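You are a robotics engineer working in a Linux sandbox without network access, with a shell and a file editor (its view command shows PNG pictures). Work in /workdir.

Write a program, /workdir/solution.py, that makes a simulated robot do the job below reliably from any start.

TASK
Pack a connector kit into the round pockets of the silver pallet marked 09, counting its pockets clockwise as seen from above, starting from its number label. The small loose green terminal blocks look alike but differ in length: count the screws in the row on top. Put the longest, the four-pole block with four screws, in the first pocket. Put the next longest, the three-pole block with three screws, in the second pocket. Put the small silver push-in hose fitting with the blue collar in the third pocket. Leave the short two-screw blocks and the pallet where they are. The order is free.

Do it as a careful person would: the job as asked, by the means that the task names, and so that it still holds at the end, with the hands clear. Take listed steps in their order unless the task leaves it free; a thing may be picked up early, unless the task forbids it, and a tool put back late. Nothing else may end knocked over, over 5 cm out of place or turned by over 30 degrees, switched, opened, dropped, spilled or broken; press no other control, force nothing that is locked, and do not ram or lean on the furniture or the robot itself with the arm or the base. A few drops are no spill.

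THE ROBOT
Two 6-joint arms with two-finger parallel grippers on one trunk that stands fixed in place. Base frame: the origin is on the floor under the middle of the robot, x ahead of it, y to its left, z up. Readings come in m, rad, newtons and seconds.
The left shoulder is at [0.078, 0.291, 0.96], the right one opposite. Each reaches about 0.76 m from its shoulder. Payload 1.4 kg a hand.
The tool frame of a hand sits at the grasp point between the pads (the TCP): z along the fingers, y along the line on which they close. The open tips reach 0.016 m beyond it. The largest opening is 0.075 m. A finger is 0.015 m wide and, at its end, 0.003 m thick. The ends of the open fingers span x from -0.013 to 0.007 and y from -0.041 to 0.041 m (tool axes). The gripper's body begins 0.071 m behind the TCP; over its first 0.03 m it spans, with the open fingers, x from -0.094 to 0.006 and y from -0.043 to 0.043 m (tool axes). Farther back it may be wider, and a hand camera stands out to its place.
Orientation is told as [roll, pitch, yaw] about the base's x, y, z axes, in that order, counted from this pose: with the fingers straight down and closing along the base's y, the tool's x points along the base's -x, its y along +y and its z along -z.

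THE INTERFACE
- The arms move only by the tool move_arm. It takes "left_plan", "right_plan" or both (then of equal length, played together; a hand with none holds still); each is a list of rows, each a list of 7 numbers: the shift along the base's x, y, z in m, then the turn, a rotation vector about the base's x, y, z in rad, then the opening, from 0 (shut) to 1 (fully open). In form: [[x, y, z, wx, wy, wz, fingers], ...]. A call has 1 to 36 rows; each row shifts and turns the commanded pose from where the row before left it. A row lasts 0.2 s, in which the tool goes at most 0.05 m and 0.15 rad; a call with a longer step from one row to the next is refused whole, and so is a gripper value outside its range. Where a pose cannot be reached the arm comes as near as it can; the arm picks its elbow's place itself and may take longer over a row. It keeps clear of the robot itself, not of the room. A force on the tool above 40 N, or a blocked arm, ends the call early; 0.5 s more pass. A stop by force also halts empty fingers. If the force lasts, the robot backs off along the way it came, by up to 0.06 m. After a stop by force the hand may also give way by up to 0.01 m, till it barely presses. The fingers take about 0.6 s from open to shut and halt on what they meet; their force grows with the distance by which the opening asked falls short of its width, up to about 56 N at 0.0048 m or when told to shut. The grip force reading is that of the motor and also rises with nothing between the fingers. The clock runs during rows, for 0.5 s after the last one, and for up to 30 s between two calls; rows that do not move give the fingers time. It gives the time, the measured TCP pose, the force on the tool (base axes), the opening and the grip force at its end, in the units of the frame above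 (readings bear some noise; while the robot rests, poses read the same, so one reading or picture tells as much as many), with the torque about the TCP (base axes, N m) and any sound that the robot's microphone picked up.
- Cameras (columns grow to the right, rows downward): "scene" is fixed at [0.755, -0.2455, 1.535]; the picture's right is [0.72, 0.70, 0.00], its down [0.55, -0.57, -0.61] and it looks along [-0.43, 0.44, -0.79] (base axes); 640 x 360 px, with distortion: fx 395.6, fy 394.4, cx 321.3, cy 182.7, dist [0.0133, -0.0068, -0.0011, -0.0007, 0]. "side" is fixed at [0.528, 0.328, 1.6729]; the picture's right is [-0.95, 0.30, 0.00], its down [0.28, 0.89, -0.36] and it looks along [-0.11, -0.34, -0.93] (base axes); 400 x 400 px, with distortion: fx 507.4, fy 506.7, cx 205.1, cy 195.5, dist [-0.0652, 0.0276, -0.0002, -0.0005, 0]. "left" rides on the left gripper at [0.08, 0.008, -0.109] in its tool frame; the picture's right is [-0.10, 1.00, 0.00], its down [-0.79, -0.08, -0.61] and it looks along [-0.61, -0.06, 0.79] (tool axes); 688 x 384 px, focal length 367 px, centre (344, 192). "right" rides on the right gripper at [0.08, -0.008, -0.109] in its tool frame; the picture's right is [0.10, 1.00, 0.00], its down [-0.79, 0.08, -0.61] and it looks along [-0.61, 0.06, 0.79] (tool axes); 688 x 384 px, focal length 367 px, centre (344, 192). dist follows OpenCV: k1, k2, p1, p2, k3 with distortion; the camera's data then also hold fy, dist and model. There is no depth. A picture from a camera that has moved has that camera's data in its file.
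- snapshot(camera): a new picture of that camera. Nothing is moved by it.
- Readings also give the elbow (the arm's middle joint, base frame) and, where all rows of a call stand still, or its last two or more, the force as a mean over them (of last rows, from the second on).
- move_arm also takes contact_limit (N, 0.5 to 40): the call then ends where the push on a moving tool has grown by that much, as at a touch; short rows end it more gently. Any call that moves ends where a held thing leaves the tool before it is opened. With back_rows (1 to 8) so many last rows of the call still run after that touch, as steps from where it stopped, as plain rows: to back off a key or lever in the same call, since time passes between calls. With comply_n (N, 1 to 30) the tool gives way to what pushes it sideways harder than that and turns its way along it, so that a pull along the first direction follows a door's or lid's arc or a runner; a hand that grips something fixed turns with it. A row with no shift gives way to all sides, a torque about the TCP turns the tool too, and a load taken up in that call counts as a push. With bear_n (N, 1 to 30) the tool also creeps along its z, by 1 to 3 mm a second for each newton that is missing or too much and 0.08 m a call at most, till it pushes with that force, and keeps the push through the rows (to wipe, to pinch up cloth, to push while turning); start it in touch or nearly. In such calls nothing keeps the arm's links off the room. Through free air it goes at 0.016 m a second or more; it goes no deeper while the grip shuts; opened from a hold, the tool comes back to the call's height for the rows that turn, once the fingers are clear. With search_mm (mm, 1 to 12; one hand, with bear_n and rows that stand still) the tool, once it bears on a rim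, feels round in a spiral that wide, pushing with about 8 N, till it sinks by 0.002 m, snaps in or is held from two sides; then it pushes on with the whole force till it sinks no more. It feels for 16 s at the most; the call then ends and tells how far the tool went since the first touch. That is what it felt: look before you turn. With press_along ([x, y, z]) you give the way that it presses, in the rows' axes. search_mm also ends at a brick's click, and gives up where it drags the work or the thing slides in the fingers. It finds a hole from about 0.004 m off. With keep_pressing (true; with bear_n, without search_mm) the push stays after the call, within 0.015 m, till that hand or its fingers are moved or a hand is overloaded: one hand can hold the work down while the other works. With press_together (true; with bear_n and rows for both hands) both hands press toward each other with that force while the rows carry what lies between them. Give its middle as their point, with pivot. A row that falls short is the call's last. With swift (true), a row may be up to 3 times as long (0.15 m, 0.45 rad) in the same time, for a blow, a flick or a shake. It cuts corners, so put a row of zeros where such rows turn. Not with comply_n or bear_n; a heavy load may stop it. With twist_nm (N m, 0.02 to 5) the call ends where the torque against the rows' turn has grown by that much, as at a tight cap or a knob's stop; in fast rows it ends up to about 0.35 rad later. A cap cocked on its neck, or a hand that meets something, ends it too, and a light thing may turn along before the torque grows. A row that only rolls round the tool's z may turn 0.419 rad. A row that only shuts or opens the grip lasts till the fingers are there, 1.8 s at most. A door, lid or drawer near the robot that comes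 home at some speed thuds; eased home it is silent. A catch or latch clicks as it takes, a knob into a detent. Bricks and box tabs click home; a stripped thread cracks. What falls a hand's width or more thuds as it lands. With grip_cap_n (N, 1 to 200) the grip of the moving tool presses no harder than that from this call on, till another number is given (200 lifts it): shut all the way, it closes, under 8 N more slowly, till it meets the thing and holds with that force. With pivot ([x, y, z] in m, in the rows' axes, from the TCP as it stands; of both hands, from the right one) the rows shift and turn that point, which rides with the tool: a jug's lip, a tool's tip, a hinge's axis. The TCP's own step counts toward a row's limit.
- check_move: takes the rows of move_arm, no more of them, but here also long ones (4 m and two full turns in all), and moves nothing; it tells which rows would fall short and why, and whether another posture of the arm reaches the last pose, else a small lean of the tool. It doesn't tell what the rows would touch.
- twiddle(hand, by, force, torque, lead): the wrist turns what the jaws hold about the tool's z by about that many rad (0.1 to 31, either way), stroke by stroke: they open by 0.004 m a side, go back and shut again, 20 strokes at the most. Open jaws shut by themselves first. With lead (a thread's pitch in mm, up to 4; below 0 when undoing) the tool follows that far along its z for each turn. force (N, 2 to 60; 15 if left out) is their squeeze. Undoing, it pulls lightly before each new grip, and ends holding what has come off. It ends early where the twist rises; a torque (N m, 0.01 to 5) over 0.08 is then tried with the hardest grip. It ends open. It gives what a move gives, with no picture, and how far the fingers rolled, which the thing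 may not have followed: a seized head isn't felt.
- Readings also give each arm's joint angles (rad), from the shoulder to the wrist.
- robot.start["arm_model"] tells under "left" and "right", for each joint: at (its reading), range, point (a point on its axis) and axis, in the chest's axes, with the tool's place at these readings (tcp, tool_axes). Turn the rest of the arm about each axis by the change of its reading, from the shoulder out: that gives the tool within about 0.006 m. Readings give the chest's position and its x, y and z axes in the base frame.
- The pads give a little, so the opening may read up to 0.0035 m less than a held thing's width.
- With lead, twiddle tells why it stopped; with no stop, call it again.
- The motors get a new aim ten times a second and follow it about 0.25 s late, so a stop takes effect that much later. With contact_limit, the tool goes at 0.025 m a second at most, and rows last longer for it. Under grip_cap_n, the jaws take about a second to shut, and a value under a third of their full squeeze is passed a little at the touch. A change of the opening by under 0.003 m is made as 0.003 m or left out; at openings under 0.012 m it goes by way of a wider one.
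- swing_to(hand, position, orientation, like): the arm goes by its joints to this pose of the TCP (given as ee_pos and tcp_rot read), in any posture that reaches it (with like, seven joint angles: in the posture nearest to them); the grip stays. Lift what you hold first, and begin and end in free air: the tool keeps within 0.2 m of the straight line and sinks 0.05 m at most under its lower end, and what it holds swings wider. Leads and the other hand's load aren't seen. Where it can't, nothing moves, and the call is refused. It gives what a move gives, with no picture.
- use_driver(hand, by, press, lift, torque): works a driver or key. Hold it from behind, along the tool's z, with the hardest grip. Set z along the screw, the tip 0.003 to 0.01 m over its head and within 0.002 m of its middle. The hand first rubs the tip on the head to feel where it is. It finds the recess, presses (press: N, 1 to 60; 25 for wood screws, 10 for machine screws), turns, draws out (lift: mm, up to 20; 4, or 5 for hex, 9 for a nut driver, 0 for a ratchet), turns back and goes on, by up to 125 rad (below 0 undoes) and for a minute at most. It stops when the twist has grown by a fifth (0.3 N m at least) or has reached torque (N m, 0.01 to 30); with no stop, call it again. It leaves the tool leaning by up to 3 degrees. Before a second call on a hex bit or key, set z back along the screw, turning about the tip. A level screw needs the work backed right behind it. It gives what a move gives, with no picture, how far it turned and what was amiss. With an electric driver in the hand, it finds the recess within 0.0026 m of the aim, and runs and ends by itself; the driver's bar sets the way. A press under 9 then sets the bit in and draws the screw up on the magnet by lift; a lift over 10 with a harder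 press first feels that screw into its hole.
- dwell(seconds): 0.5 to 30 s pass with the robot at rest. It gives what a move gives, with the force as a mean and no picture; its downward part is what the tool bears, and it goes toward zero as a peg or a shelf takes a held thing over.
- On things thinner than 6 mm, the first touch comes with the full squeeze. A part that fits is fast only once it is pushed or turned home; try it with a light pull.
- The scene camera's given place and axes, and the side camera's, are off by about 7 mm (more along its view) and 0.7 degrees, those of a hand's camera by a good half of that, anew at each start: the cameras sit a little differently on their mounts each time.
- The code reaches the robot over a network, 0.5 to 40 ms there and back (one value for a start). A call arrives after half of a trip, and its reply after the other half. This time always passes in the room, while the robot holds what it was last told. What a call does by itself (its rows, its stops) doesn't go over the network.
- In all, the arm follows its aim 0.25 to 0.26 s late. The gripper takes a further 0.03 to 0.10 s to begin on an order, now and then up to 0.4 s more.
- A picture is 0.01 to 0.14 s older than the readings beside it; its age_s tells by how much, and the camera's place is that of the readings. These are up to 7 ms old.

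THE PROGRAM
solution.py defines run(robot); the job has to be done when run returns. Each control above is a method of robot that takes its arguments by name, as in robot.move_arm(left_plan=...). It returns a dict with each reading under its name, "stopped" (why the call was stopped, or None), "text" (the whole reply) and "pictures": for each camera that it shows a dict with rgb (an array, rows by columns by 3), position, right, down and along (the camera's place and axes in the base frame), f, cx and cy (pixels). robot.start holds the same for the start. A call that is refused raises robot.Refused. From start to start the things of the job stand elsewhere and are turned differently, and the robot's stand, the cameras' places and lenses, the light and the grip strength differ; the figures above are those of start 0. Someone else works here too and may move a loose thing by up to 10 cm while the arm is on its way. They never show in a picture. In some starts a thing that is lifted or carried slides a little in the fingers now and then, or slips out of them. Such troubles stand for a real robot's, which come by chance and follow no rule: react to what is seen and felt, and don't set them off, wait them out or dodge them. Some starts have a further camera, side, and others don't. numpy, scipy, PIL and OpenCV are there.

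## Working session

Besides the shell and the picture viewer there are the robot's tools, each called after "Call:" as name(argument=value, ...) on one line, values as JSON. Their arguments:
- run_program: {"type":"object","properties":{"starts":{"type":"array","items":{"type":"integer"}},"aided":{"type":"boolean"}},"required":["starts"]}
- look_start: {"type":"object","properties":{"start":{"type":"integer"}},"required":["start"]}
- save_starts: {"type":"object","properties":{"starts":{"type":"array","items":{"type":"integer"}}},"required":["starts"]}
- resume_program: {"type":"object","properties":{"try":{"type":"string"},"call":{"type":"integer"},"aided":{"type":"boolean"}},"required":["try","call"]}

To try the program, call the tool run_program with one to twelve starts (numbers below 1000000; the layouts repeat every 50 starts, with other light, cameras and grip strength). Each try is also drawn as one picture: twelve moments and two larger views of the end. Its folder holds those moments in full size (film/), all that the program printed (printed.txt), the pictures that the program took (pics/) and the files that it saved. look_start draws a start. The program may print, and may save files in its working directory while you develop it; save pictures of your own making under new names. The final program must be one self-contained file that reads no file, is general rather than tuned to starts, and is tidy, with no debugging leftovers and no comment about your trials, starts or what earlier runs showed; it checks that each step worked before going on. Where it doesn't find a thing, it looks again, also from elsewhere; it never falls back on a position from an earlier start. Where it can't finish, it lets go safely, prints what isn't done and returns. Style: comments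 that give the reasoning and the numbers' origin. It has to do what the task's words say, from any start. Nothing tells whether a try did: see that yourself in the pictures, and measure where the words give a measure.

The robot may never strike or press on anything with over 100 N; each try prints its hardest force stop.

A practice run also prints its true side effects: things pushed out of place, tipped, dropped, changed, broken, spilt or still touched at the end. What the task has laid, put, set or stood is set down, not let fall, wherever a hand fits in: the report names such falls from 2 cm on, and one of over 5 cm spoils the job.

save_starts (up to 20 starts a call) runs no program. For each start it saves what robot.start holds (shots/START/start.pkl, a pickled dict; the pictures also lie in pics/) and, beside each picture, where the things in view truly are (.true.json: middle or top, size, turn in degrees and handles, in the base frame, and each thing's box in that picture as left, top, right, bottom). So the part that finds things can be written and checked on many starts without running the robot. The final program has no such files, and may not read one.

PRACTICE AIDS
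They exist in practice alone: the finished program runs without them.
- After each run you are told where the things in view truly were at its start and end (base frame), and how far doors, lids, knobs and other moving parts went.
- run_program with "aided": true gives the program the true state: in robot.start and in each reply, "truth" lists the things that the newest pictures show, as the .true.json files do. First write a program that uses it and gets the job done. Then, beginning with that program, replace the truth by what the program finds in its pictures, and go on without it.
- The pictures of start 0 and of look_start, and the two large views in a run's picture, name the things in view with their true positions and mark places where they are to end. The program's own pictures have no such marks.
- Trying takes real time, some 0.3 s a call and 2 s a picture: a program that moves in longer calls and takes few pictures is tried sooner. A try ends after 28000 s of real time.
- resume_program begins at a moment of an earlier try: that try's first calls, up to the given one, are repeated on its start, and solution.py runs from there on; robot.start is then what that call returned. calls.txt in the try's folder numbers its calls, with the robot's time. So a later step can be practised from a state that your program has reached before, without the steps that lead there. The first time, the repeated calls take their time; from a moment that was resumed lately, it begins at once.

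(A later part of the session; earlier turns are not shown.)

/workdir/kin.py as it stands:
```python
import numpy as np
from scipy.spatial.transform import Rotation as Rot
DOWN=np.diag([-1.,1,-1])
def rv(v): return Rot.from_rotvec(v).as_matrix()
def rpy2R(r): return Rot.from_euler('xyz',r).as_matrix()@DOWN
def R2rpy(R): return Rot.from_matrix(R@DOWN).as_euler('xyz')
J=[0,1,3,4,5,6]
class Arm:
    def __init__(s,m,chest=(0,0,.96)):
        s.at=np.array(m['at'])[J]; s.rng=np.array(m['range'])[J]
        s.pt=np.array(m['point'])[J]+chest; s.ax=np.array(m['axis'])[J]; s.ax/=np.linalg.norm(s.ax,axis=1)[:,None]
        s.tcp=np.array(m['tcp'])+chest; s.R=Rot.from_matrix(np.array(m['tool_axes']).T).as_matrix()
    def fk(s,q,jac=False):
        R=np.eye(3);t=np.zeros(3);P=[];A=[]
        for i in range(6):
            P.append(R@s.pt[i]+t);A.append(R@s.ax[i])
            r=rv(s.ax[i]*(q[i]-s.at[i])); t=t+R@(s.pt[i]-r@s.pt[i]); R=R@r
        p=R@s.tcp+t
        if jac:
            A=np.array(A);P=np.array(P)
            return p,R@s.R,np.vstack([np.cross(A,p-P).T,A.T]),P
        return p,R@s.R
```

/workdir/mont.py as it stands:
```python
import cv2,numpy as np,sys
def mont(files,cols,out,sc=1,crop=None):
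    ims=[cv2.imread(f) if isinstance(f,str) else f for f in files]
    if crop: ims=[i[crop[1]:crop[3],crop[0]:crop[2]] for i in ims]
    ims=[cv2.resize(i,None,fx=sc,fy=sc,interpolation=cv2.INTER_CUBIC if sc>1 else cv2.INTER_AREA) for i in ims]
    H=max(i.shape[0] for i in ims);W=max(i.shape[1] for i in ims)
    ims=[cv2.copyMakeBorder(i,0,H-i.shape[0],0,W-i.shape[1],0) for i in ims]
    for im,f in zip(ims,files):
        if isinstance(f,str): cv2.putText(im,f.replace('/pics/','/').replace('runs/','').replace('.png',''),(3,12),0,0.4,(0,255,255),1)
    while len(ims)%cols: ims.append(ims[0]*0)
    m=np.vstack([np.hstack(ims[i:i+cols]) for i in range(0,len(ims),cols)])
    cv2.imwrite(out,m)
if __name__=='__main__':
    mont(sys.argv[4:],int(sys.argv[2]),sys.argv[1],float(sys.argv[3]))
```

View /workdir/v/a.png

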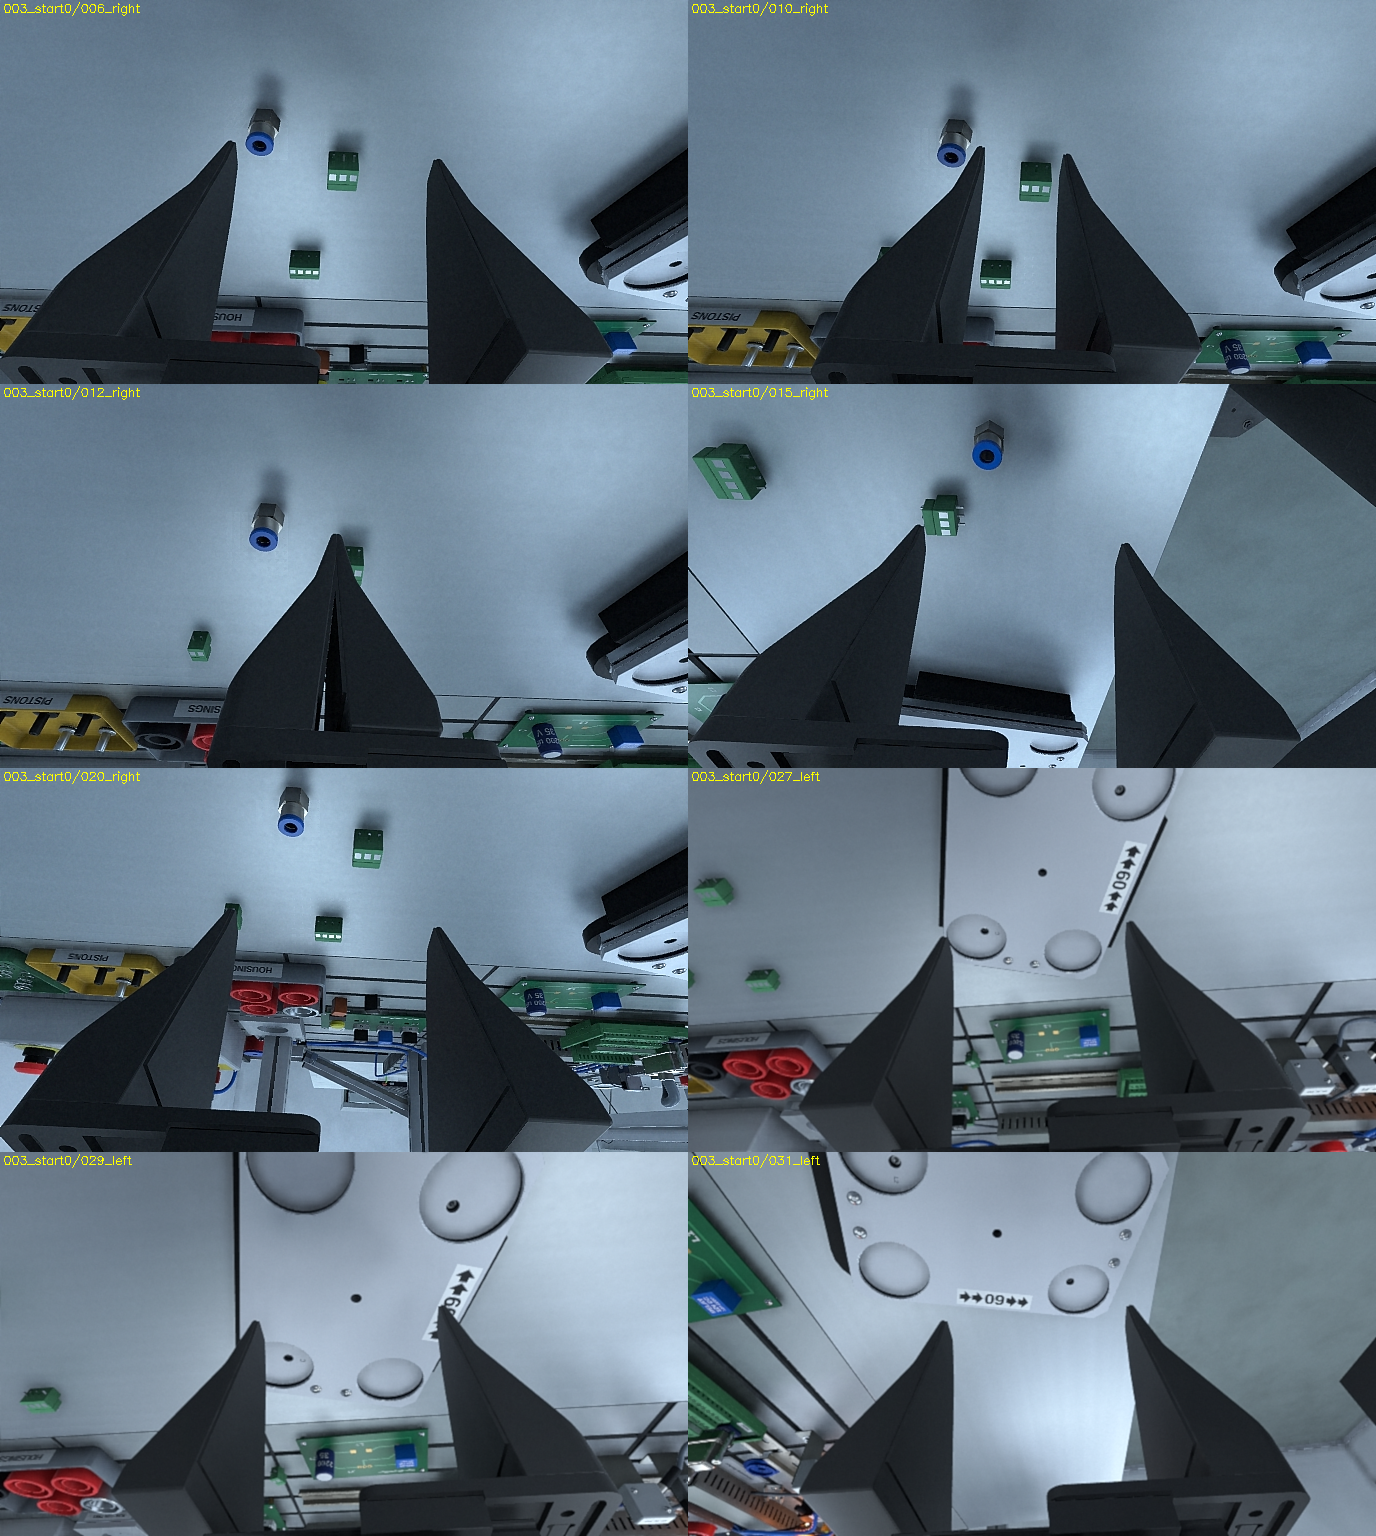

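View /workdir/v/b.png

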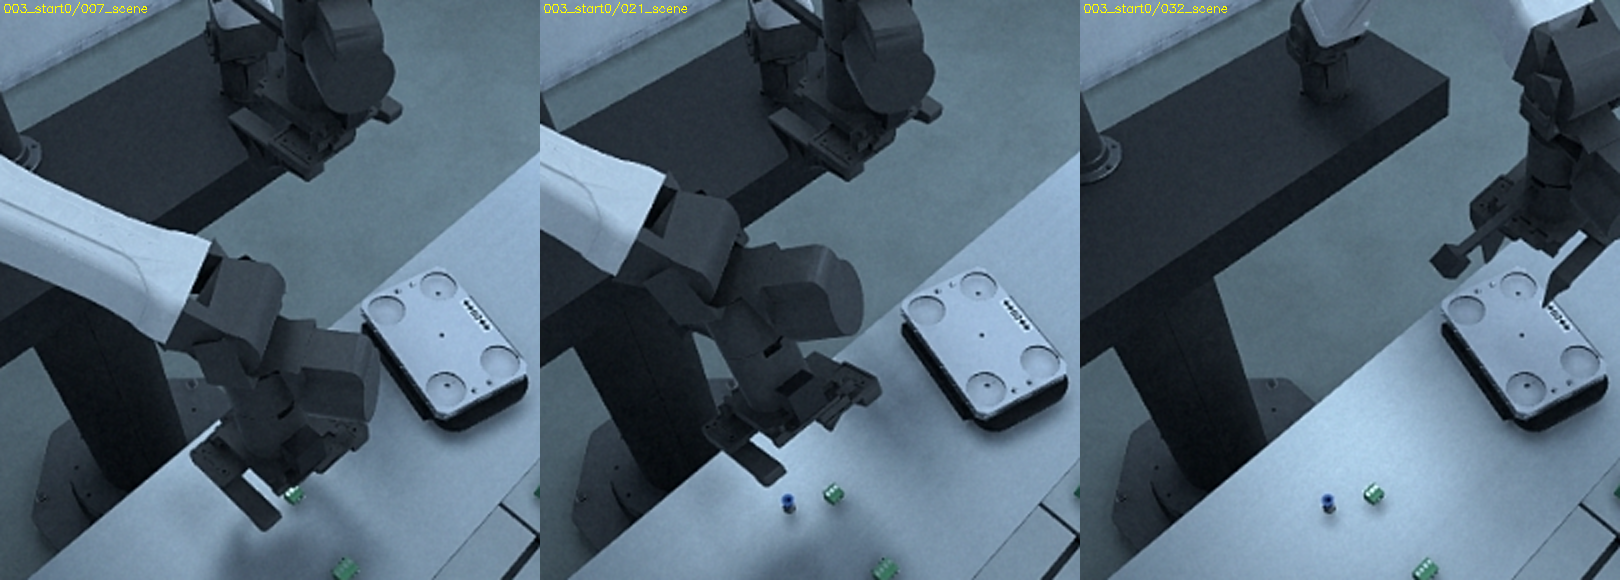

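```bash
cd /workdir; cat > t4.py <<'E'
import pickle,json,glob
from kin import *
import cv2
np.set_printoptions(precision=4,suppress=True,linewidth=150)
A=[]
for s in range(40):
    th={}
    for f in glob.glob(f'shots/{s}/pics/*.true.json'):
        for t in json.load(open(f))['things']: th[t['name']]=t
    P=th['conveyor pallet'];R=rv([0,0,np.radians(P['yaw'])])
    A.append([R.T@(np.array(th[b+' pocket of pallet nine']['top'])-P['centre']) for b in ('front right','front left','rear left')])
print(np.mean(A,0),np.std(A,0))
from mont import *
P='runs/003_start0/pics/'
a=cv2.imread(P+'006_right.png');b=cv2.imread(P+'015_right.png');c=cv2.imread(P+'020_right.png')
mont([a[95:195,215:315],a[125:225,295:395],a[215:315,255:355],b[20:120,250:350],b[80:180,205:305],b[40:140,0:100],c[0:100,240:340],c[30:130,320:420]],4,'v/a.png',4)
E
python3 t4.py
```

```text
[[ 0.033  -0.0522  0.014 ]
 [-0.037  -0.0522  0.014 ]
 [-0.037   0.0668  0.014 ]] [[0.0004 0.0004 0.    ]
 [0.0005 0.0004 0.    ]
 [0.0005 0.0004 0.    ]]
```

View /workdir/v/a.png

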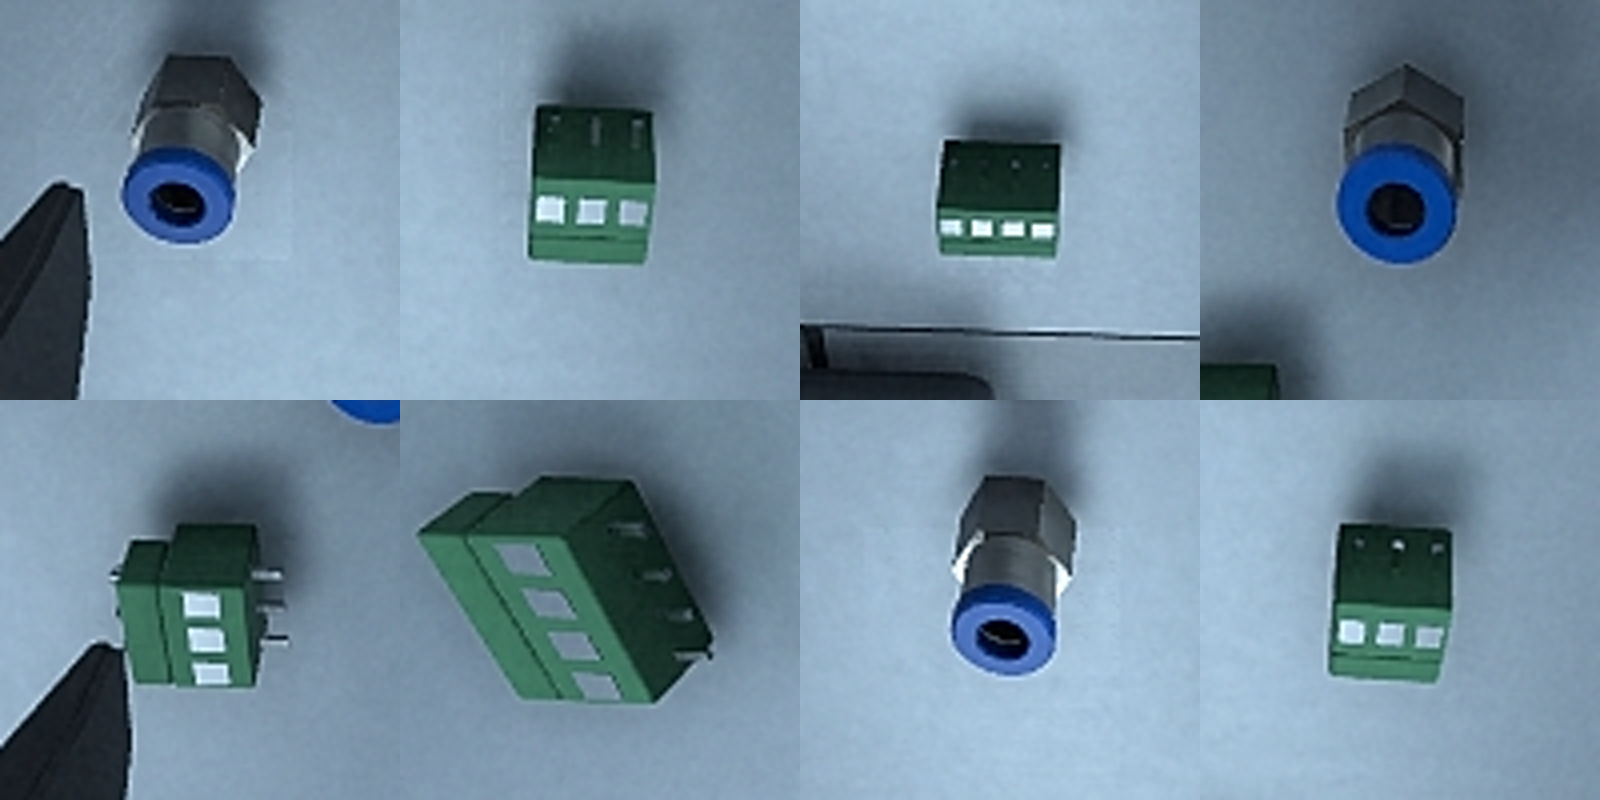

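```bash
cd /workdir; cat >> kin.py <<'E'
def ik(h,p,R):
    """R (...,3,3) -> q1(az),q2,q3,q4,q5(wrist yaw),q6(roll), slack"""
    b=np.array([.06,.3 if h=='left' else -.3,.96])
    x=R[...,0];z=R[...,2]
    W=p-.1663*z-.044*x-b
    az=np.arctan2(W[...,1],W[...,0]);c,s=np.cos(az),np.sin(az)
    zr=z[...,0]*c+z[...,1]*s; zt=-z[...,0]*s+z[...,1]*c
    S=np.arctan2(zr,z[...,2])%(2*np.pi)
    r=np.hypot(W[...,0],W[...,1])-.02-.074*np.sin(S); hh=W[...,2]-.074*np.cos(S)
    D=np.hypot(r,hh);L1,L2=.264,.25224
    e=np.arccos(np.clip((D*D-L1*L1-L2*L2)/(2*L1*L2),-1,1))
    q2=np.arctan2(r,hh)-np.arctan2(L2*np.sin(e),L1+L2*np.cos(e));q3=e+.2402
    x0=np.stack([np.cos(S)*c,np.cos(S)*s,-np.sin(S)],-1)
    roll=np.arctan2(np.sum(np.cross(x0,x)*z,-1),np.sum(x0*x,-1))
    return np.stack([az,q2,q3,S-q2-q3,np.arcsin(zt),roll],-1),L1+L2-D
E
cat > t5.py <<'E'
from kin import *
np.set_printoptions(precision=3,suppress=True,linewidth=150)
print(ik('right',np.array([0.4577, -0.0462, 0.9503]),rpy2R([0.012, -0.159, -0.003])))
th=np.arange(-40,61,1)
for z in (.80,.83,.89):
  for rho in (0,10,20):
    print('z',z,'rho',rho,'rows r; cols yaw rel. radial: min |pitch|')
    ys=(0,20,40,60,80,100,120)
    print('     ',*['%5d'%y for y in ys])
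    for r in (.44,.48,.52,.56,.60,.63,.66,.69,.72):
        o=[]
        for y in ys:
            R=Rot.from_euler('ZYX',[[y,-t,rho] for t in th],degrees=True).as_matrix()@DOWN
            R2=Rot.from_euler('ZYX',[[y,-t,-rho] for t in th],degrees=True).as_matrix()@DOWN
            best=None
            for RR in (R,R2):
                q,sl=ik('right',np.array([.06+r,-.3,z]),RR)
                ok=(sl>.008)&(abs(q[:,3])<1.5)&(abs(q[:,5])<2.0)
                if ok.any():
                    t=th[ok][np.argmin(abs(th[ok]))]
                    if best is None or abs(t)<abs(best): best=t
            o.append('    -' if best is None else '%5d'%best)
        print('%.2f '%r,*o)
E
python3 t5.py
```

```text
(array([ 0.545,  0.965,  0.505,  1.53 , -0.072,  0.542]), np.float64(0.004499149703134253))
z 0.8 rho 0 rows r; cols yaw rel. radial: min |pitch|
          0    20    40    60    80   100   120
0.44      0     0     0     0     0     0    -1
0.48      1     0     0     0     0     0    -3
0.52     11    11    10    10     9     0    -4
0.56     20    20    23    30     -     -   -10
0.60     29    30    35    52     -     -   -38
0.63     36    38    45     -     -     -     -
0.66     44    46    56     -     -     -     -
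0.69     52    56     -     -     -     -     -
0.72      -     -     -     -     -     -     -
z 0.8 rho 10 rows r; cols yaw rel. radial: min |pitch|
          0    20    40    60    80   100   120
0.44      0     0     0     0     0     0     0
0.48      1     0     0     0     0     0     0
0.52     11     7     3     0     0     0   -10
0.56     20    17    15    12     8     0     -
0.60     30    27    27    31     -     -     -
0.63     37    35    36    46     -     -     -
0.66     45    43    46     -     -     -     -
0.69     53    52    57     -     -     -     -
0.72      -     -     -     -     -     -     -
z 0.8 rho 20 rows r; cols yaw rel. radial: min |pitch|
          0    20    40    60    80   100   120
0.44      0     0     0     0     0     0     0
0.48      2     0     0     0     0     0   -12
0.52     12     5     0     0     0     0     -
0.56     22    15     8     0     0     0     -
0.60     31    25    20    15     7     0     -
0.63     39    33    29    28    48     -     -
0.66     47    41    39    43     -     -     -
0.69     56    50    50     -     -     -     -
0.72      -     -     -     -     -     -     -
z 0.83 rho 0 rows r; cols yaw rel. radial: min |pitch|
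          0    20    40    60    80   100   120
0.44      0     0     0     0     0     0    -1
0.48      2     2     0     0     0     0    -3
0.52     12    12    12    13    18     0    -4
0.56     21    22    24    33     -     -   -13
0.60     30    32    37    54     -     -   -40
0.63     38    39    46     -     -     -     -
0.66     45    47    56     -     -     -     -
0.69     53    56     -     -     -     -     -
0.72      -     -     -     -     -     -     -
z 0.83 rho 10 rows r; cols yaw rel. radial: min |pitch|
          0    20    40    60    80   100   120
0.44      0     0     0     0     0     0     0
0.48      3     0     0     0     0     0     0
0.52     12     9     5     0     0     0   -13
0.56     22    19    16    15    15     0     -
0.60     31    28    28    33     -     -     -
0.63     38    36    37    48     -     -     -
0.66     46    44    47     -     -     -     -
0.69     54    53    58     -     -     -     -
0.72      -     -     -     -     -     -     -
z 0.83 rho 20 rows r; cols yaw rel. radial: min |pitch|
          0    20    40    60    80   100   120
0.44      0     0     0     0     0     0     0
0.48      4     0     0     0     0     0   -18
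0.52     13     6     0     0     0     0     -
0.56     23    16     9     0     0     0     -
0.60     33    26    21    17    13     0     -
0.63     40    34    30    31    53     -     -
0.66     48    42    40    45     -     -     -
0.69     57    51    50     -     -     -     -
0.72      -     -     -     -     -     -     -
z 0.89 rho 0 rows r; cols yaw rel. radial: min |pitch|
          0    20    40    60    80   100   120
0.44      0     0     0     0     0     0    -1
0.48      7     6     5     3     0     0    -3
0.52     16    16    18    22     -     -    -4
0.56     25    26    29    41     -     -   -21
0.60     34    35    41    60     -     -     -
0.63     41    43    50     -     -     -     -
0.66     48    50    60     -     -     -     -
0.69     56    59     -     -     -     -     -
0.72      -     -     -     -     -     -     -
z 0.89 rho 10 rows r; cols yaw rel. radial: min |pitch|
          0    20    40    60    80   100   120
0.44      0     0     0     0     0     0     0
0.48      7     3     0     0     0     0    -6
0.52     16    13    10     5     0     0   -22
0.56     25    23    21    22    40   -22     -
0.60     34    32    33    40     -     -     -
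0.63     41    39    42    53     -     -     -
0.66     49    47    51     -     -     -     -
0.69     57    55     -     -     -     -     -
0.72      -     -     -     -     -     -     -
z 0.89 rho 20 rows r; cols yaw rel. radial: min |pitch|
          0    20    40    60    80   100   120
0.44      0     0     0     0     0     0   -17
0.48      8     0     0     0     0     0   -38
0.52     17    10     2     0     0     0     -
0.56     27    20    14     6     0     0     -
0.60     36    30    26    24    32   -13     -
0.63     43    37    35    37     -     -     -
0.66     51    45    44    50     -     -     -
0.69     59    53    54     -     -     -     -
0.72      -     -     -     -     -     -     -
```

```bash
cd /workdir; cat kin.py > solution.py; cat >> solution.py <<'E'
import pickle,time
def feas(h,p,R):
    q,sl=ik(h,p,R); return sl>.006 and abs(q[3])<1.45 and abs(q[5])<1.95 and abs(q[4])<1.2
def run(robot):
    st=robot.start; log=[]
    cmd={h:(np.array(st[h+'_ee_pos']),rpy2R(st[h+'_tcp_rot'])) for h in ('left','right')}
    def path_ok(h,p,R):
        p0,R0=cmd[h]; w=Rot.from_matrix(R@R0.T).as_rotvec()
        return all(feas(h,p0+(p-p0)*t,rv(w*t)@R0) for t in np.linspace(.1,1,10))
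    def go(h,p,R,g=1,hold=2,**k):
        p=np.array(p)
        p0,R0=cmd[h]; w=Rot.from_matrix(R@R0.T).as_rotvec(); d=p-p0
        n=int(max(np.linalg.norm(d)/.03,np.linalg.norm(w)/.1))+1
        r=robot.move_arm(**{h+'_plan':[list(d/n)+list(w/n)+[g]]*n+[[0]*6+[g]]*hold},**k)
        cmd[h]=(p,R)
        if 'reach' in r['text'] or r['stopped']: print(r['text'])
        log.append(dict(h=h,cmd=(p,R),r=r))
        return r
    def snap(c):
        r=robot.snapshot(camera=c); log[-1].setdefault('pics',{}).update(r['pictures'])
    T={t['name']:t for t in st['truth']}
    P=np.array(T['conveyor pallet']['centre'])+[0,0,.018]
    rng=np.random.default_rng(1)
    for h in ('left','right'):
        home=cmd[h]; n=0
        for it in range(20000):
            az=np.degrees(np.arctan2(P[1]-(.3 if h=='left' else -.3),P[0]-.06))
            R=Rot.from_euler('ZYX',[az+rng.uniform(-70,70),-rng.uniform(0,45),rng.uniform(-10,10)],degrees=True).as_matrix()@DOWN
            along=R@[-.61,0,.79]; d=rng.uniform(.2,.3)
            v=R@[-.45,0,.89]
            p=P+rng.normal(0,.015,3)*[1,1,0]-v*d-R@[.08,0,-.109]
            if p[2]<.87 or (p+R@[.08,0,-.109])[2]<.89 or not path_ok(h,p,R): continue
            go(h,p,R); snap(h); n+=1
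            if n%6==0:
                for k in range(6):
                    pp=cmd[h][0]+rng.normal(0,.006,3)
                    if path_ok(h,pp,R): go(h,pp,R,hold=1); snap(h)
            if n>=18: break
        print(h,n)
        if h=='left':
            go(h,cmd[h][0]+[-.05,0,.03],cmd[h][1]); go(h,[.3,.3,1.0],Rot.from_euler('y',-10,degrees=True).as_matrix()@DOWN)
    pickle.dump(dict(log=log,truth=T),open('log.pkl','wb'))
E
```

```text
(no output)
```

Call:
run_program(starts=[9,22], aided=true)

```text
start 9: the program ran to its end; ended at 131 s after 146 calls; force stops 0; side effects: none; picture: runs/004_start9/film.png
truly, at the start (base frame, m): four-pole terminal block middle [0.586, -0.06, 0.787], turned -90.0 degrees; front right pocket of pallet nine top [0.506, 0.058, 0.811], turned -11.0 degrees; three-pole terminal block middle [0.496, -0.04, 0.787], turned -90.0 degrees; front left pocket of pallet nine top [0.437, 0.072, 0.811], turned -11.0 degrees; push-in fitting middle [0.495, -0.21, 0.79], turned -130.0 degrees; rear left pocket of pallet nine top [0.46, 0.188, 0.811], turned -11.0 degrees; conveyor pallet middle [0.484, 0.115, 0.797], turned -11.0 degrees; two-pole terminal block middle [0.576, -0.13, 0.787], turned -90.0 degrees; capacitor middle [0.692, 0.152, 0.796], turned -87.0 degrees; cylinder housing middle [0.692, -0.135, 0.796], turned -53.0 degrees; cylinder housing middle [0.692, -0.182, 0.796], turned -16.0 degrees; cylinder housing middle [0.692, -0.088, 0.796], turned -90.0 degrees; relay middle [0.692, 0.227, 0.791], turned -87.0 degrees
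truly, at the end (base frame, m): four-pole terminal block middle [0.586, -0.06, 0.787], turned -90.0 degrees; front right pocket of pallet nine top [0.506, 0.058, 0.811], turned -11.0 degrees; three-pole terminal block middle [0.496, -0.04, 0.787], turned -90.0 degrees; front left pocket of pallet nine top [0.437, 0.072, 0.811], turned -11.0 degrees; push-in fitting middle [0.495, -0.21, 0.79], turned -130.0 degrees; rear left pocket of pallet nine top [0.46, 0.188, 0.811], turned -11.0 degrees; conveyor pallet middle [0.484, 0.115, 0.797], turned -11.0 degrees; two-pole terminal block middle [0.576, -0.13, 0.787], turned -90.0 degrees; capacitor middle [0.692, 0.152, 0.796], turned -87.0 degrees; cylinder housing middle [0.692, -0.088, 0.796], turned -90.0 degrees; two-pole terminal block middle [0.73, 0.097, 0.787], turned -65.0 degrees; circuit board middle [0.705, 0.19, 0.783], turned -87.0 degrees; relay middle [0.692, 0.227, 0.791], turned -87.0 degrees; cylinder housing middle [0.692, -0.135, 0.796], turned -53.0 degrees; plug-in relay middle [0.752, -0.006, 0.789], turned -70.0 degrees; cylinder housing middle [0.738, -0.088, 0.796], turned 21.0 degrees
left 18
right 18

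start 22: the program ran to its end; ended at 122 s after 146 calls; force stops 0; side effects: none; picture: runs/004_start22/film.png
truly, at the start (base frame, m): four-pole terminal block middle [0.636, -0.06, 0.787], turned -90.0 degrees; front right pocket of pallet nine top [0.462, 0.077, 0.811], turned -116.0 degrees; three-pole terminal block middle [0.546, -0.04, 0.787], turned -90.0 degrees; front left pocket of pallet nine top [0.493, 0.14, 0.811], turned -116.0 degrees; push-in fitting middle [0.623, -0.204, 0.79], turned 88.0 degrees; rear left pocket of pallet nine top [0.6, 0.088, 0.811], turned -116.0 degrees; conveyor pallet middle [0.524, 0.084, 0.797], turned -116.0 degrees; two-pole terminal block middle [0.626, -0.13, 0.787], turned -90.0 degrees
truly, at the end (base frame, m): four-pole terminal block middle [0.636, -0.06, 0.787], turned -90.0 degrees; front right pocket of pallet nine top [0.462, 0.077, 0.811], turned -116.0 degrees; three-pole terminal block middle [0.546, -0.04, 0.787], turned -90.0 degrees; front left pocket of pallet nine top [0.493, 0.14, 0.811], turned -116.0 degrees; push-in fitting middle [0.623, -0.204, 0.79], turned 88.0 degrees; rear left pocket of pallet nine top [0.6, 0.088, 0.811], turned -116.0 degrees; conveyor pallet middle [0.524, 0.084, 0.797], turned -116.0 degrees; two-pole terminal block middle [0.626, -0.13, 0.787], turned -90.0 degrees; cylinder housing middle [0.742, -0.088, 0.796], turned -90.0 degrees; cylinder housing middle [0.742, -0.135, 0.796], turned -53.0 degrees; cylinder housing middle [0.742, -0.182, 0.796], turned -16.0 degrees; parts tray middle [0.765, -0.135, 0.791], turned -90.0 degrees; cylinder housing middle [0.788, -0.088, 0.796], turned 21.0 degrees; cylinder housing middle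 [0.788, -0.135, 0.796], turned 58.0 degrees; plug-in relay middle [0.802, -0.006, 0.789], turned -70.0 degrees; piston middle [0.742, -0.249, 0.794], turned -90.0 degrees
left 18
right 18
```

```bash
cd /workdir; cat > t6.py <<'E'
from kin import *
import pickle
from mont import *
np.set_printoptions(precision=1,suppress=True,linewidth=170)
D=pickle.load(open('runs/004_start9/log.pkl','rb'))
prev=None
for e in D['log'][:37]:
    h=e['h'];r=e['r']
    qc,_=ik(h,*e['cmd']);qm,_=ik(h,np.array(r[h+'_ee_pos']),rpy2R(r[h+'_tcp_rot']))
    if prev is not None: print(h[0],'dq',np.round((qm-prev)*1e3).astype(int),'\tlag',(qc-qm)*1e3,'\t',(np.array(r[h+'_ee_pos'])-e['cmd'][0])*1e3,r[h+'_force'])
    prev=qm
L=[e for e in D['log'] if 'pics' in e]
mont([L[i]['pics'][L[i]['h']]['rgb'][...,::-1].copy() for i in (0,1,2,40,38,39)],2,'v/a.png')
E
python3 t6.py
```

```text
l dq [  11  429 -710  659 -101  281] 	lag [-0.5  6.9 -6.4  5.2 -0.5 -1.9] 	 [-0.2  0.4  0.9] [-3.7, 0.7, -1.3]
l dq [ -39  163 -187  139    2  220] 	lag [ -2.1  10.8 -10.1   8.5   6.7   3.5] 	 [-0.5 -0.3  1.8] [-3.3, 0.2, -1.2]
l dq [-124 -435  439 -180  253  -98] 	lag [-8.8 -9.2  8.8 -9.4 14.7 -5.3] 	 [ 0.4  0.6 -0.9] [3.2, -0.7, 0.4]
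l dq [  -16   813 -1146   718   104 -1518] 	lag [ 2.7  7.  -1.6  3.1 -7.5 -5.7] 	 [0.4 0.  2.3] [-6.3, 1.9, -1.4]
l dq [-101 -228  424 -317  131  675] 	lag [ -4.6 -30.4  30.5 -18.9   7.    5.6] 	 [ 2.1 -0.6 -4.5] [4.2, -2.3, 1.0]
l dq [ 7 -5  4 -3  0 15] 	lag [  3.7 -24.   17.5 -10.7   5.1   5.8] 	 [-0.3 -2.8 -5.2] [3.6, -3.1, 0.5]
l dq [  5 -27  51 -24   0   3] 	lag [  2.1 -23.5  20.5 -14.3   5.    6.2] 	 [ 0.  -2.2 -4.1] [3.6, -3.2, 0.1]
l dq [ -5   0 -53  25   1  -1] 	lag [-0.4  8.8  1.6  2.4  4.8 -0.1] 	 [ 0.9 -1.2  3.8] [3.1, -1.2, 1.4]
l dq [-12  20 -14   5   1 -10] 	lag [-4.1  5.4 -3.7  2.8  6.5 -5.3] 	 [0.3 0.8 1.2] [-3.6, 2.9, -1.7]
l dq [  1  -2  10 -18  -1   0] 	lag [-1.6  6.2 11.1 -3.6  6.8 -1.5] 	 [ 1.8 -1.4  5.2] [0.2, -0.6, 1.7]
l dq [ -2  -1  60 -26   1  -2] 	lag [ -5.  -19.    3.6  -3.1   6.9  -4.8] 	 [-0.2  1.4 -6.6] [4.6, -2.5, 0.3]
l dq [-100 -181  523 -674  275 -153] 	lag [  0.1 -14.1   5.4  -6.7   6.4  -0.7] 	 [-1.3 -0.4 -4.9] [3.6, -2.4, -0.5]
l dq [  590   -67  -105   380 -1004  1447] 	lag [ 0.9  5.4 -6.5  8.3 -3.7  3. ] 	 [0.1 0.2 0.3] [-4.8, -1.0, -0.4]
l dq [-402  200 -294   87  543 -673] 	lag [ -2.5   9.8  -4.6   5.1   7.6 -12.7] 	 [0.8 0.  2.8] [-3.7, 0.9, -0.1]
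l dq [ -22   73 -201  300   39 -129] 	lag [ -4.2   4.5   0.1   1.4   8.5 -11.1] 	 [0.9 0.4 1.7] [-3.9, 2.0, -1.8]
l dq [ -227    51    28   -97   467 -1320] 	lag [-0.8 -0.3  9.4 -0.6  5.8 -6. ] 	 [ 1.4 -1.7  2.1] [-3.5, 3.5, 0.1]
l dq [ 381   75 -189  175 -733 1911] 	lag [ 6.3 11.7 -4.2  0.4 -5.2  6.8] 	 [-1.1 -1.8  3.8] [-6.2, 0.9, -0.4]
l dq [ -4   4 -19  13  -1   0] 	lag [ 1.1 13.5 -5.7 -0.1 -4.1 -2.5] 	 [-0.5  0.4  4.2] [-6.5, 2.1, -1.3]
l dq [ 2 -4 15  8  0 -1] 	lag [  3.3 -19.2   4.9   3.1  -4.5   3.1] 	 [ 0.6 -1.  -6.8] [6.1, -0.9, 0.1]
l dq [-34 -24  18   1   0 -33] 	lag [ -0.1 -20.7  14.6  -9.4  -2.3  -2.9] 	 [ 0.6  0.3 -4.8] [6.3, -2.0, 1.1]
l dq [ -1  51 -94  14  -1   1] 	lag [-0.8 13.3 -7.3  6.7 -1.7 -6. ] 	 [1.  0.5 3.7] [-2.3, 1.1, 0.1]
l dq [ -6  31 -32   4  -1  -6] 	lag [ -2.3   9.  -10.3   8.5  -0.6  -8.3] 	 [0.8 1.2 1.2] [-5.8, 1.4, -0.9]
l dq [  1  -1  38 -19   1  -1] 	lag [ 2.1 -6.4 -9.3  6.8 -2.  -2. ] 	 [-1.1 -0.2 -5. ] [4.0, -0.6, 0.9]
l dq [ -475  -560   841  -494   775 -1757] 	lag [ -5.   -3.7   5.   -1.   11.7 -11.3] 	 [ 0.5 -0.3 -0.5] [-0.5, 1.8, 0.2]
l dq [ 465  375 -631  352 -671 1131] 	lag [ 7.5 10.2 -6.7  6.5 -7.1 11.3] 	 [-0.7 -2.3  2.3] [-6.3, 1.1, -1.2]
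l dq [-214  101 -145  117  317 -298] 	lag [  4.2  -2.1  22.8 -12.8   3.8  -0.3] 	 [ 0.8 -3.3  4.6] [-5.0, 4.1, -1.3]
l dq [  47 -264  452 -285  -84  370] 	lag [  6.6 -19.3  23.  -16.2  -7.9   4.1] 	 [ 0.9 -2.1 -1.2] [4.3, -3.1, 0.1]
l dq [ 193 -103    4   58 -133 -112] 	lag [  4.9 -19.3   2.    4.9  -9.4  -7.2] 	 [ 1.4 -0.4 -6.3] [0.4, -0.2, -2.1]
l dq [  40  -68  351 -483 -219  374] 	lag [ 6.7 -9.7  6.6 -4.4 -6.8  8.7] 	 [-0.3 -1.8 -2.1] [2.4, -0.4, 0.5]
l dq [ -2  14   1 -22   1  -1] 	lag [ 3.6  6.1 -3.  -3.8 -5.   4.9] 	 [-1.7 -0.4  1.1] [-2.5, 0.9, -0.3]
l dq [ 20   3 -15   9 -10  19] 	lag [ 7.2  5.7 -4.9  7.  -5.3  8.2] 	 [-0.4 -2.3  1. ] [-2.7, 0.8, -0.4]
l dq [ -6  -1 -57  68   1  -5] 	lag [-0.5 -6.6 -1.9  3.3 -0.5  0.1] 	 [-0.1  0.3 -2.9] [-1.7, 0.6, -2.3]
l dq [-16  16 -19  -6   2 -15] 	lag [ 1.9  7.3 -2.7 -3.6  3.2  1.8] 	 [-1.7 -0.9  1.9] [-3.9, 1.3, 0.0]
l dq [-25  12 -19   0   7 -21] 	lag [ 3.3  4.2  0.5 -2.6  6.1  1.5] 	 [-1.1 -2.2  1.8] [-4.5, 0.6, -1.4]
l dq [ 7 -1  0 10 -1  5] 	lag [ 12.4 -17.1   6.6   8.2  -0.5  12.2] 	 [ 0.7 -6.  -4.1] [3.7, -0.8, -0.2]
l dq [ -36 -211  124   67   14  -31] 	lag [  5.4 -11.2  13.4   6.3   4.1   2.9] 	 [ 3.6 -4.2  0.9] [3.7, -0.1, 0.9]
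```

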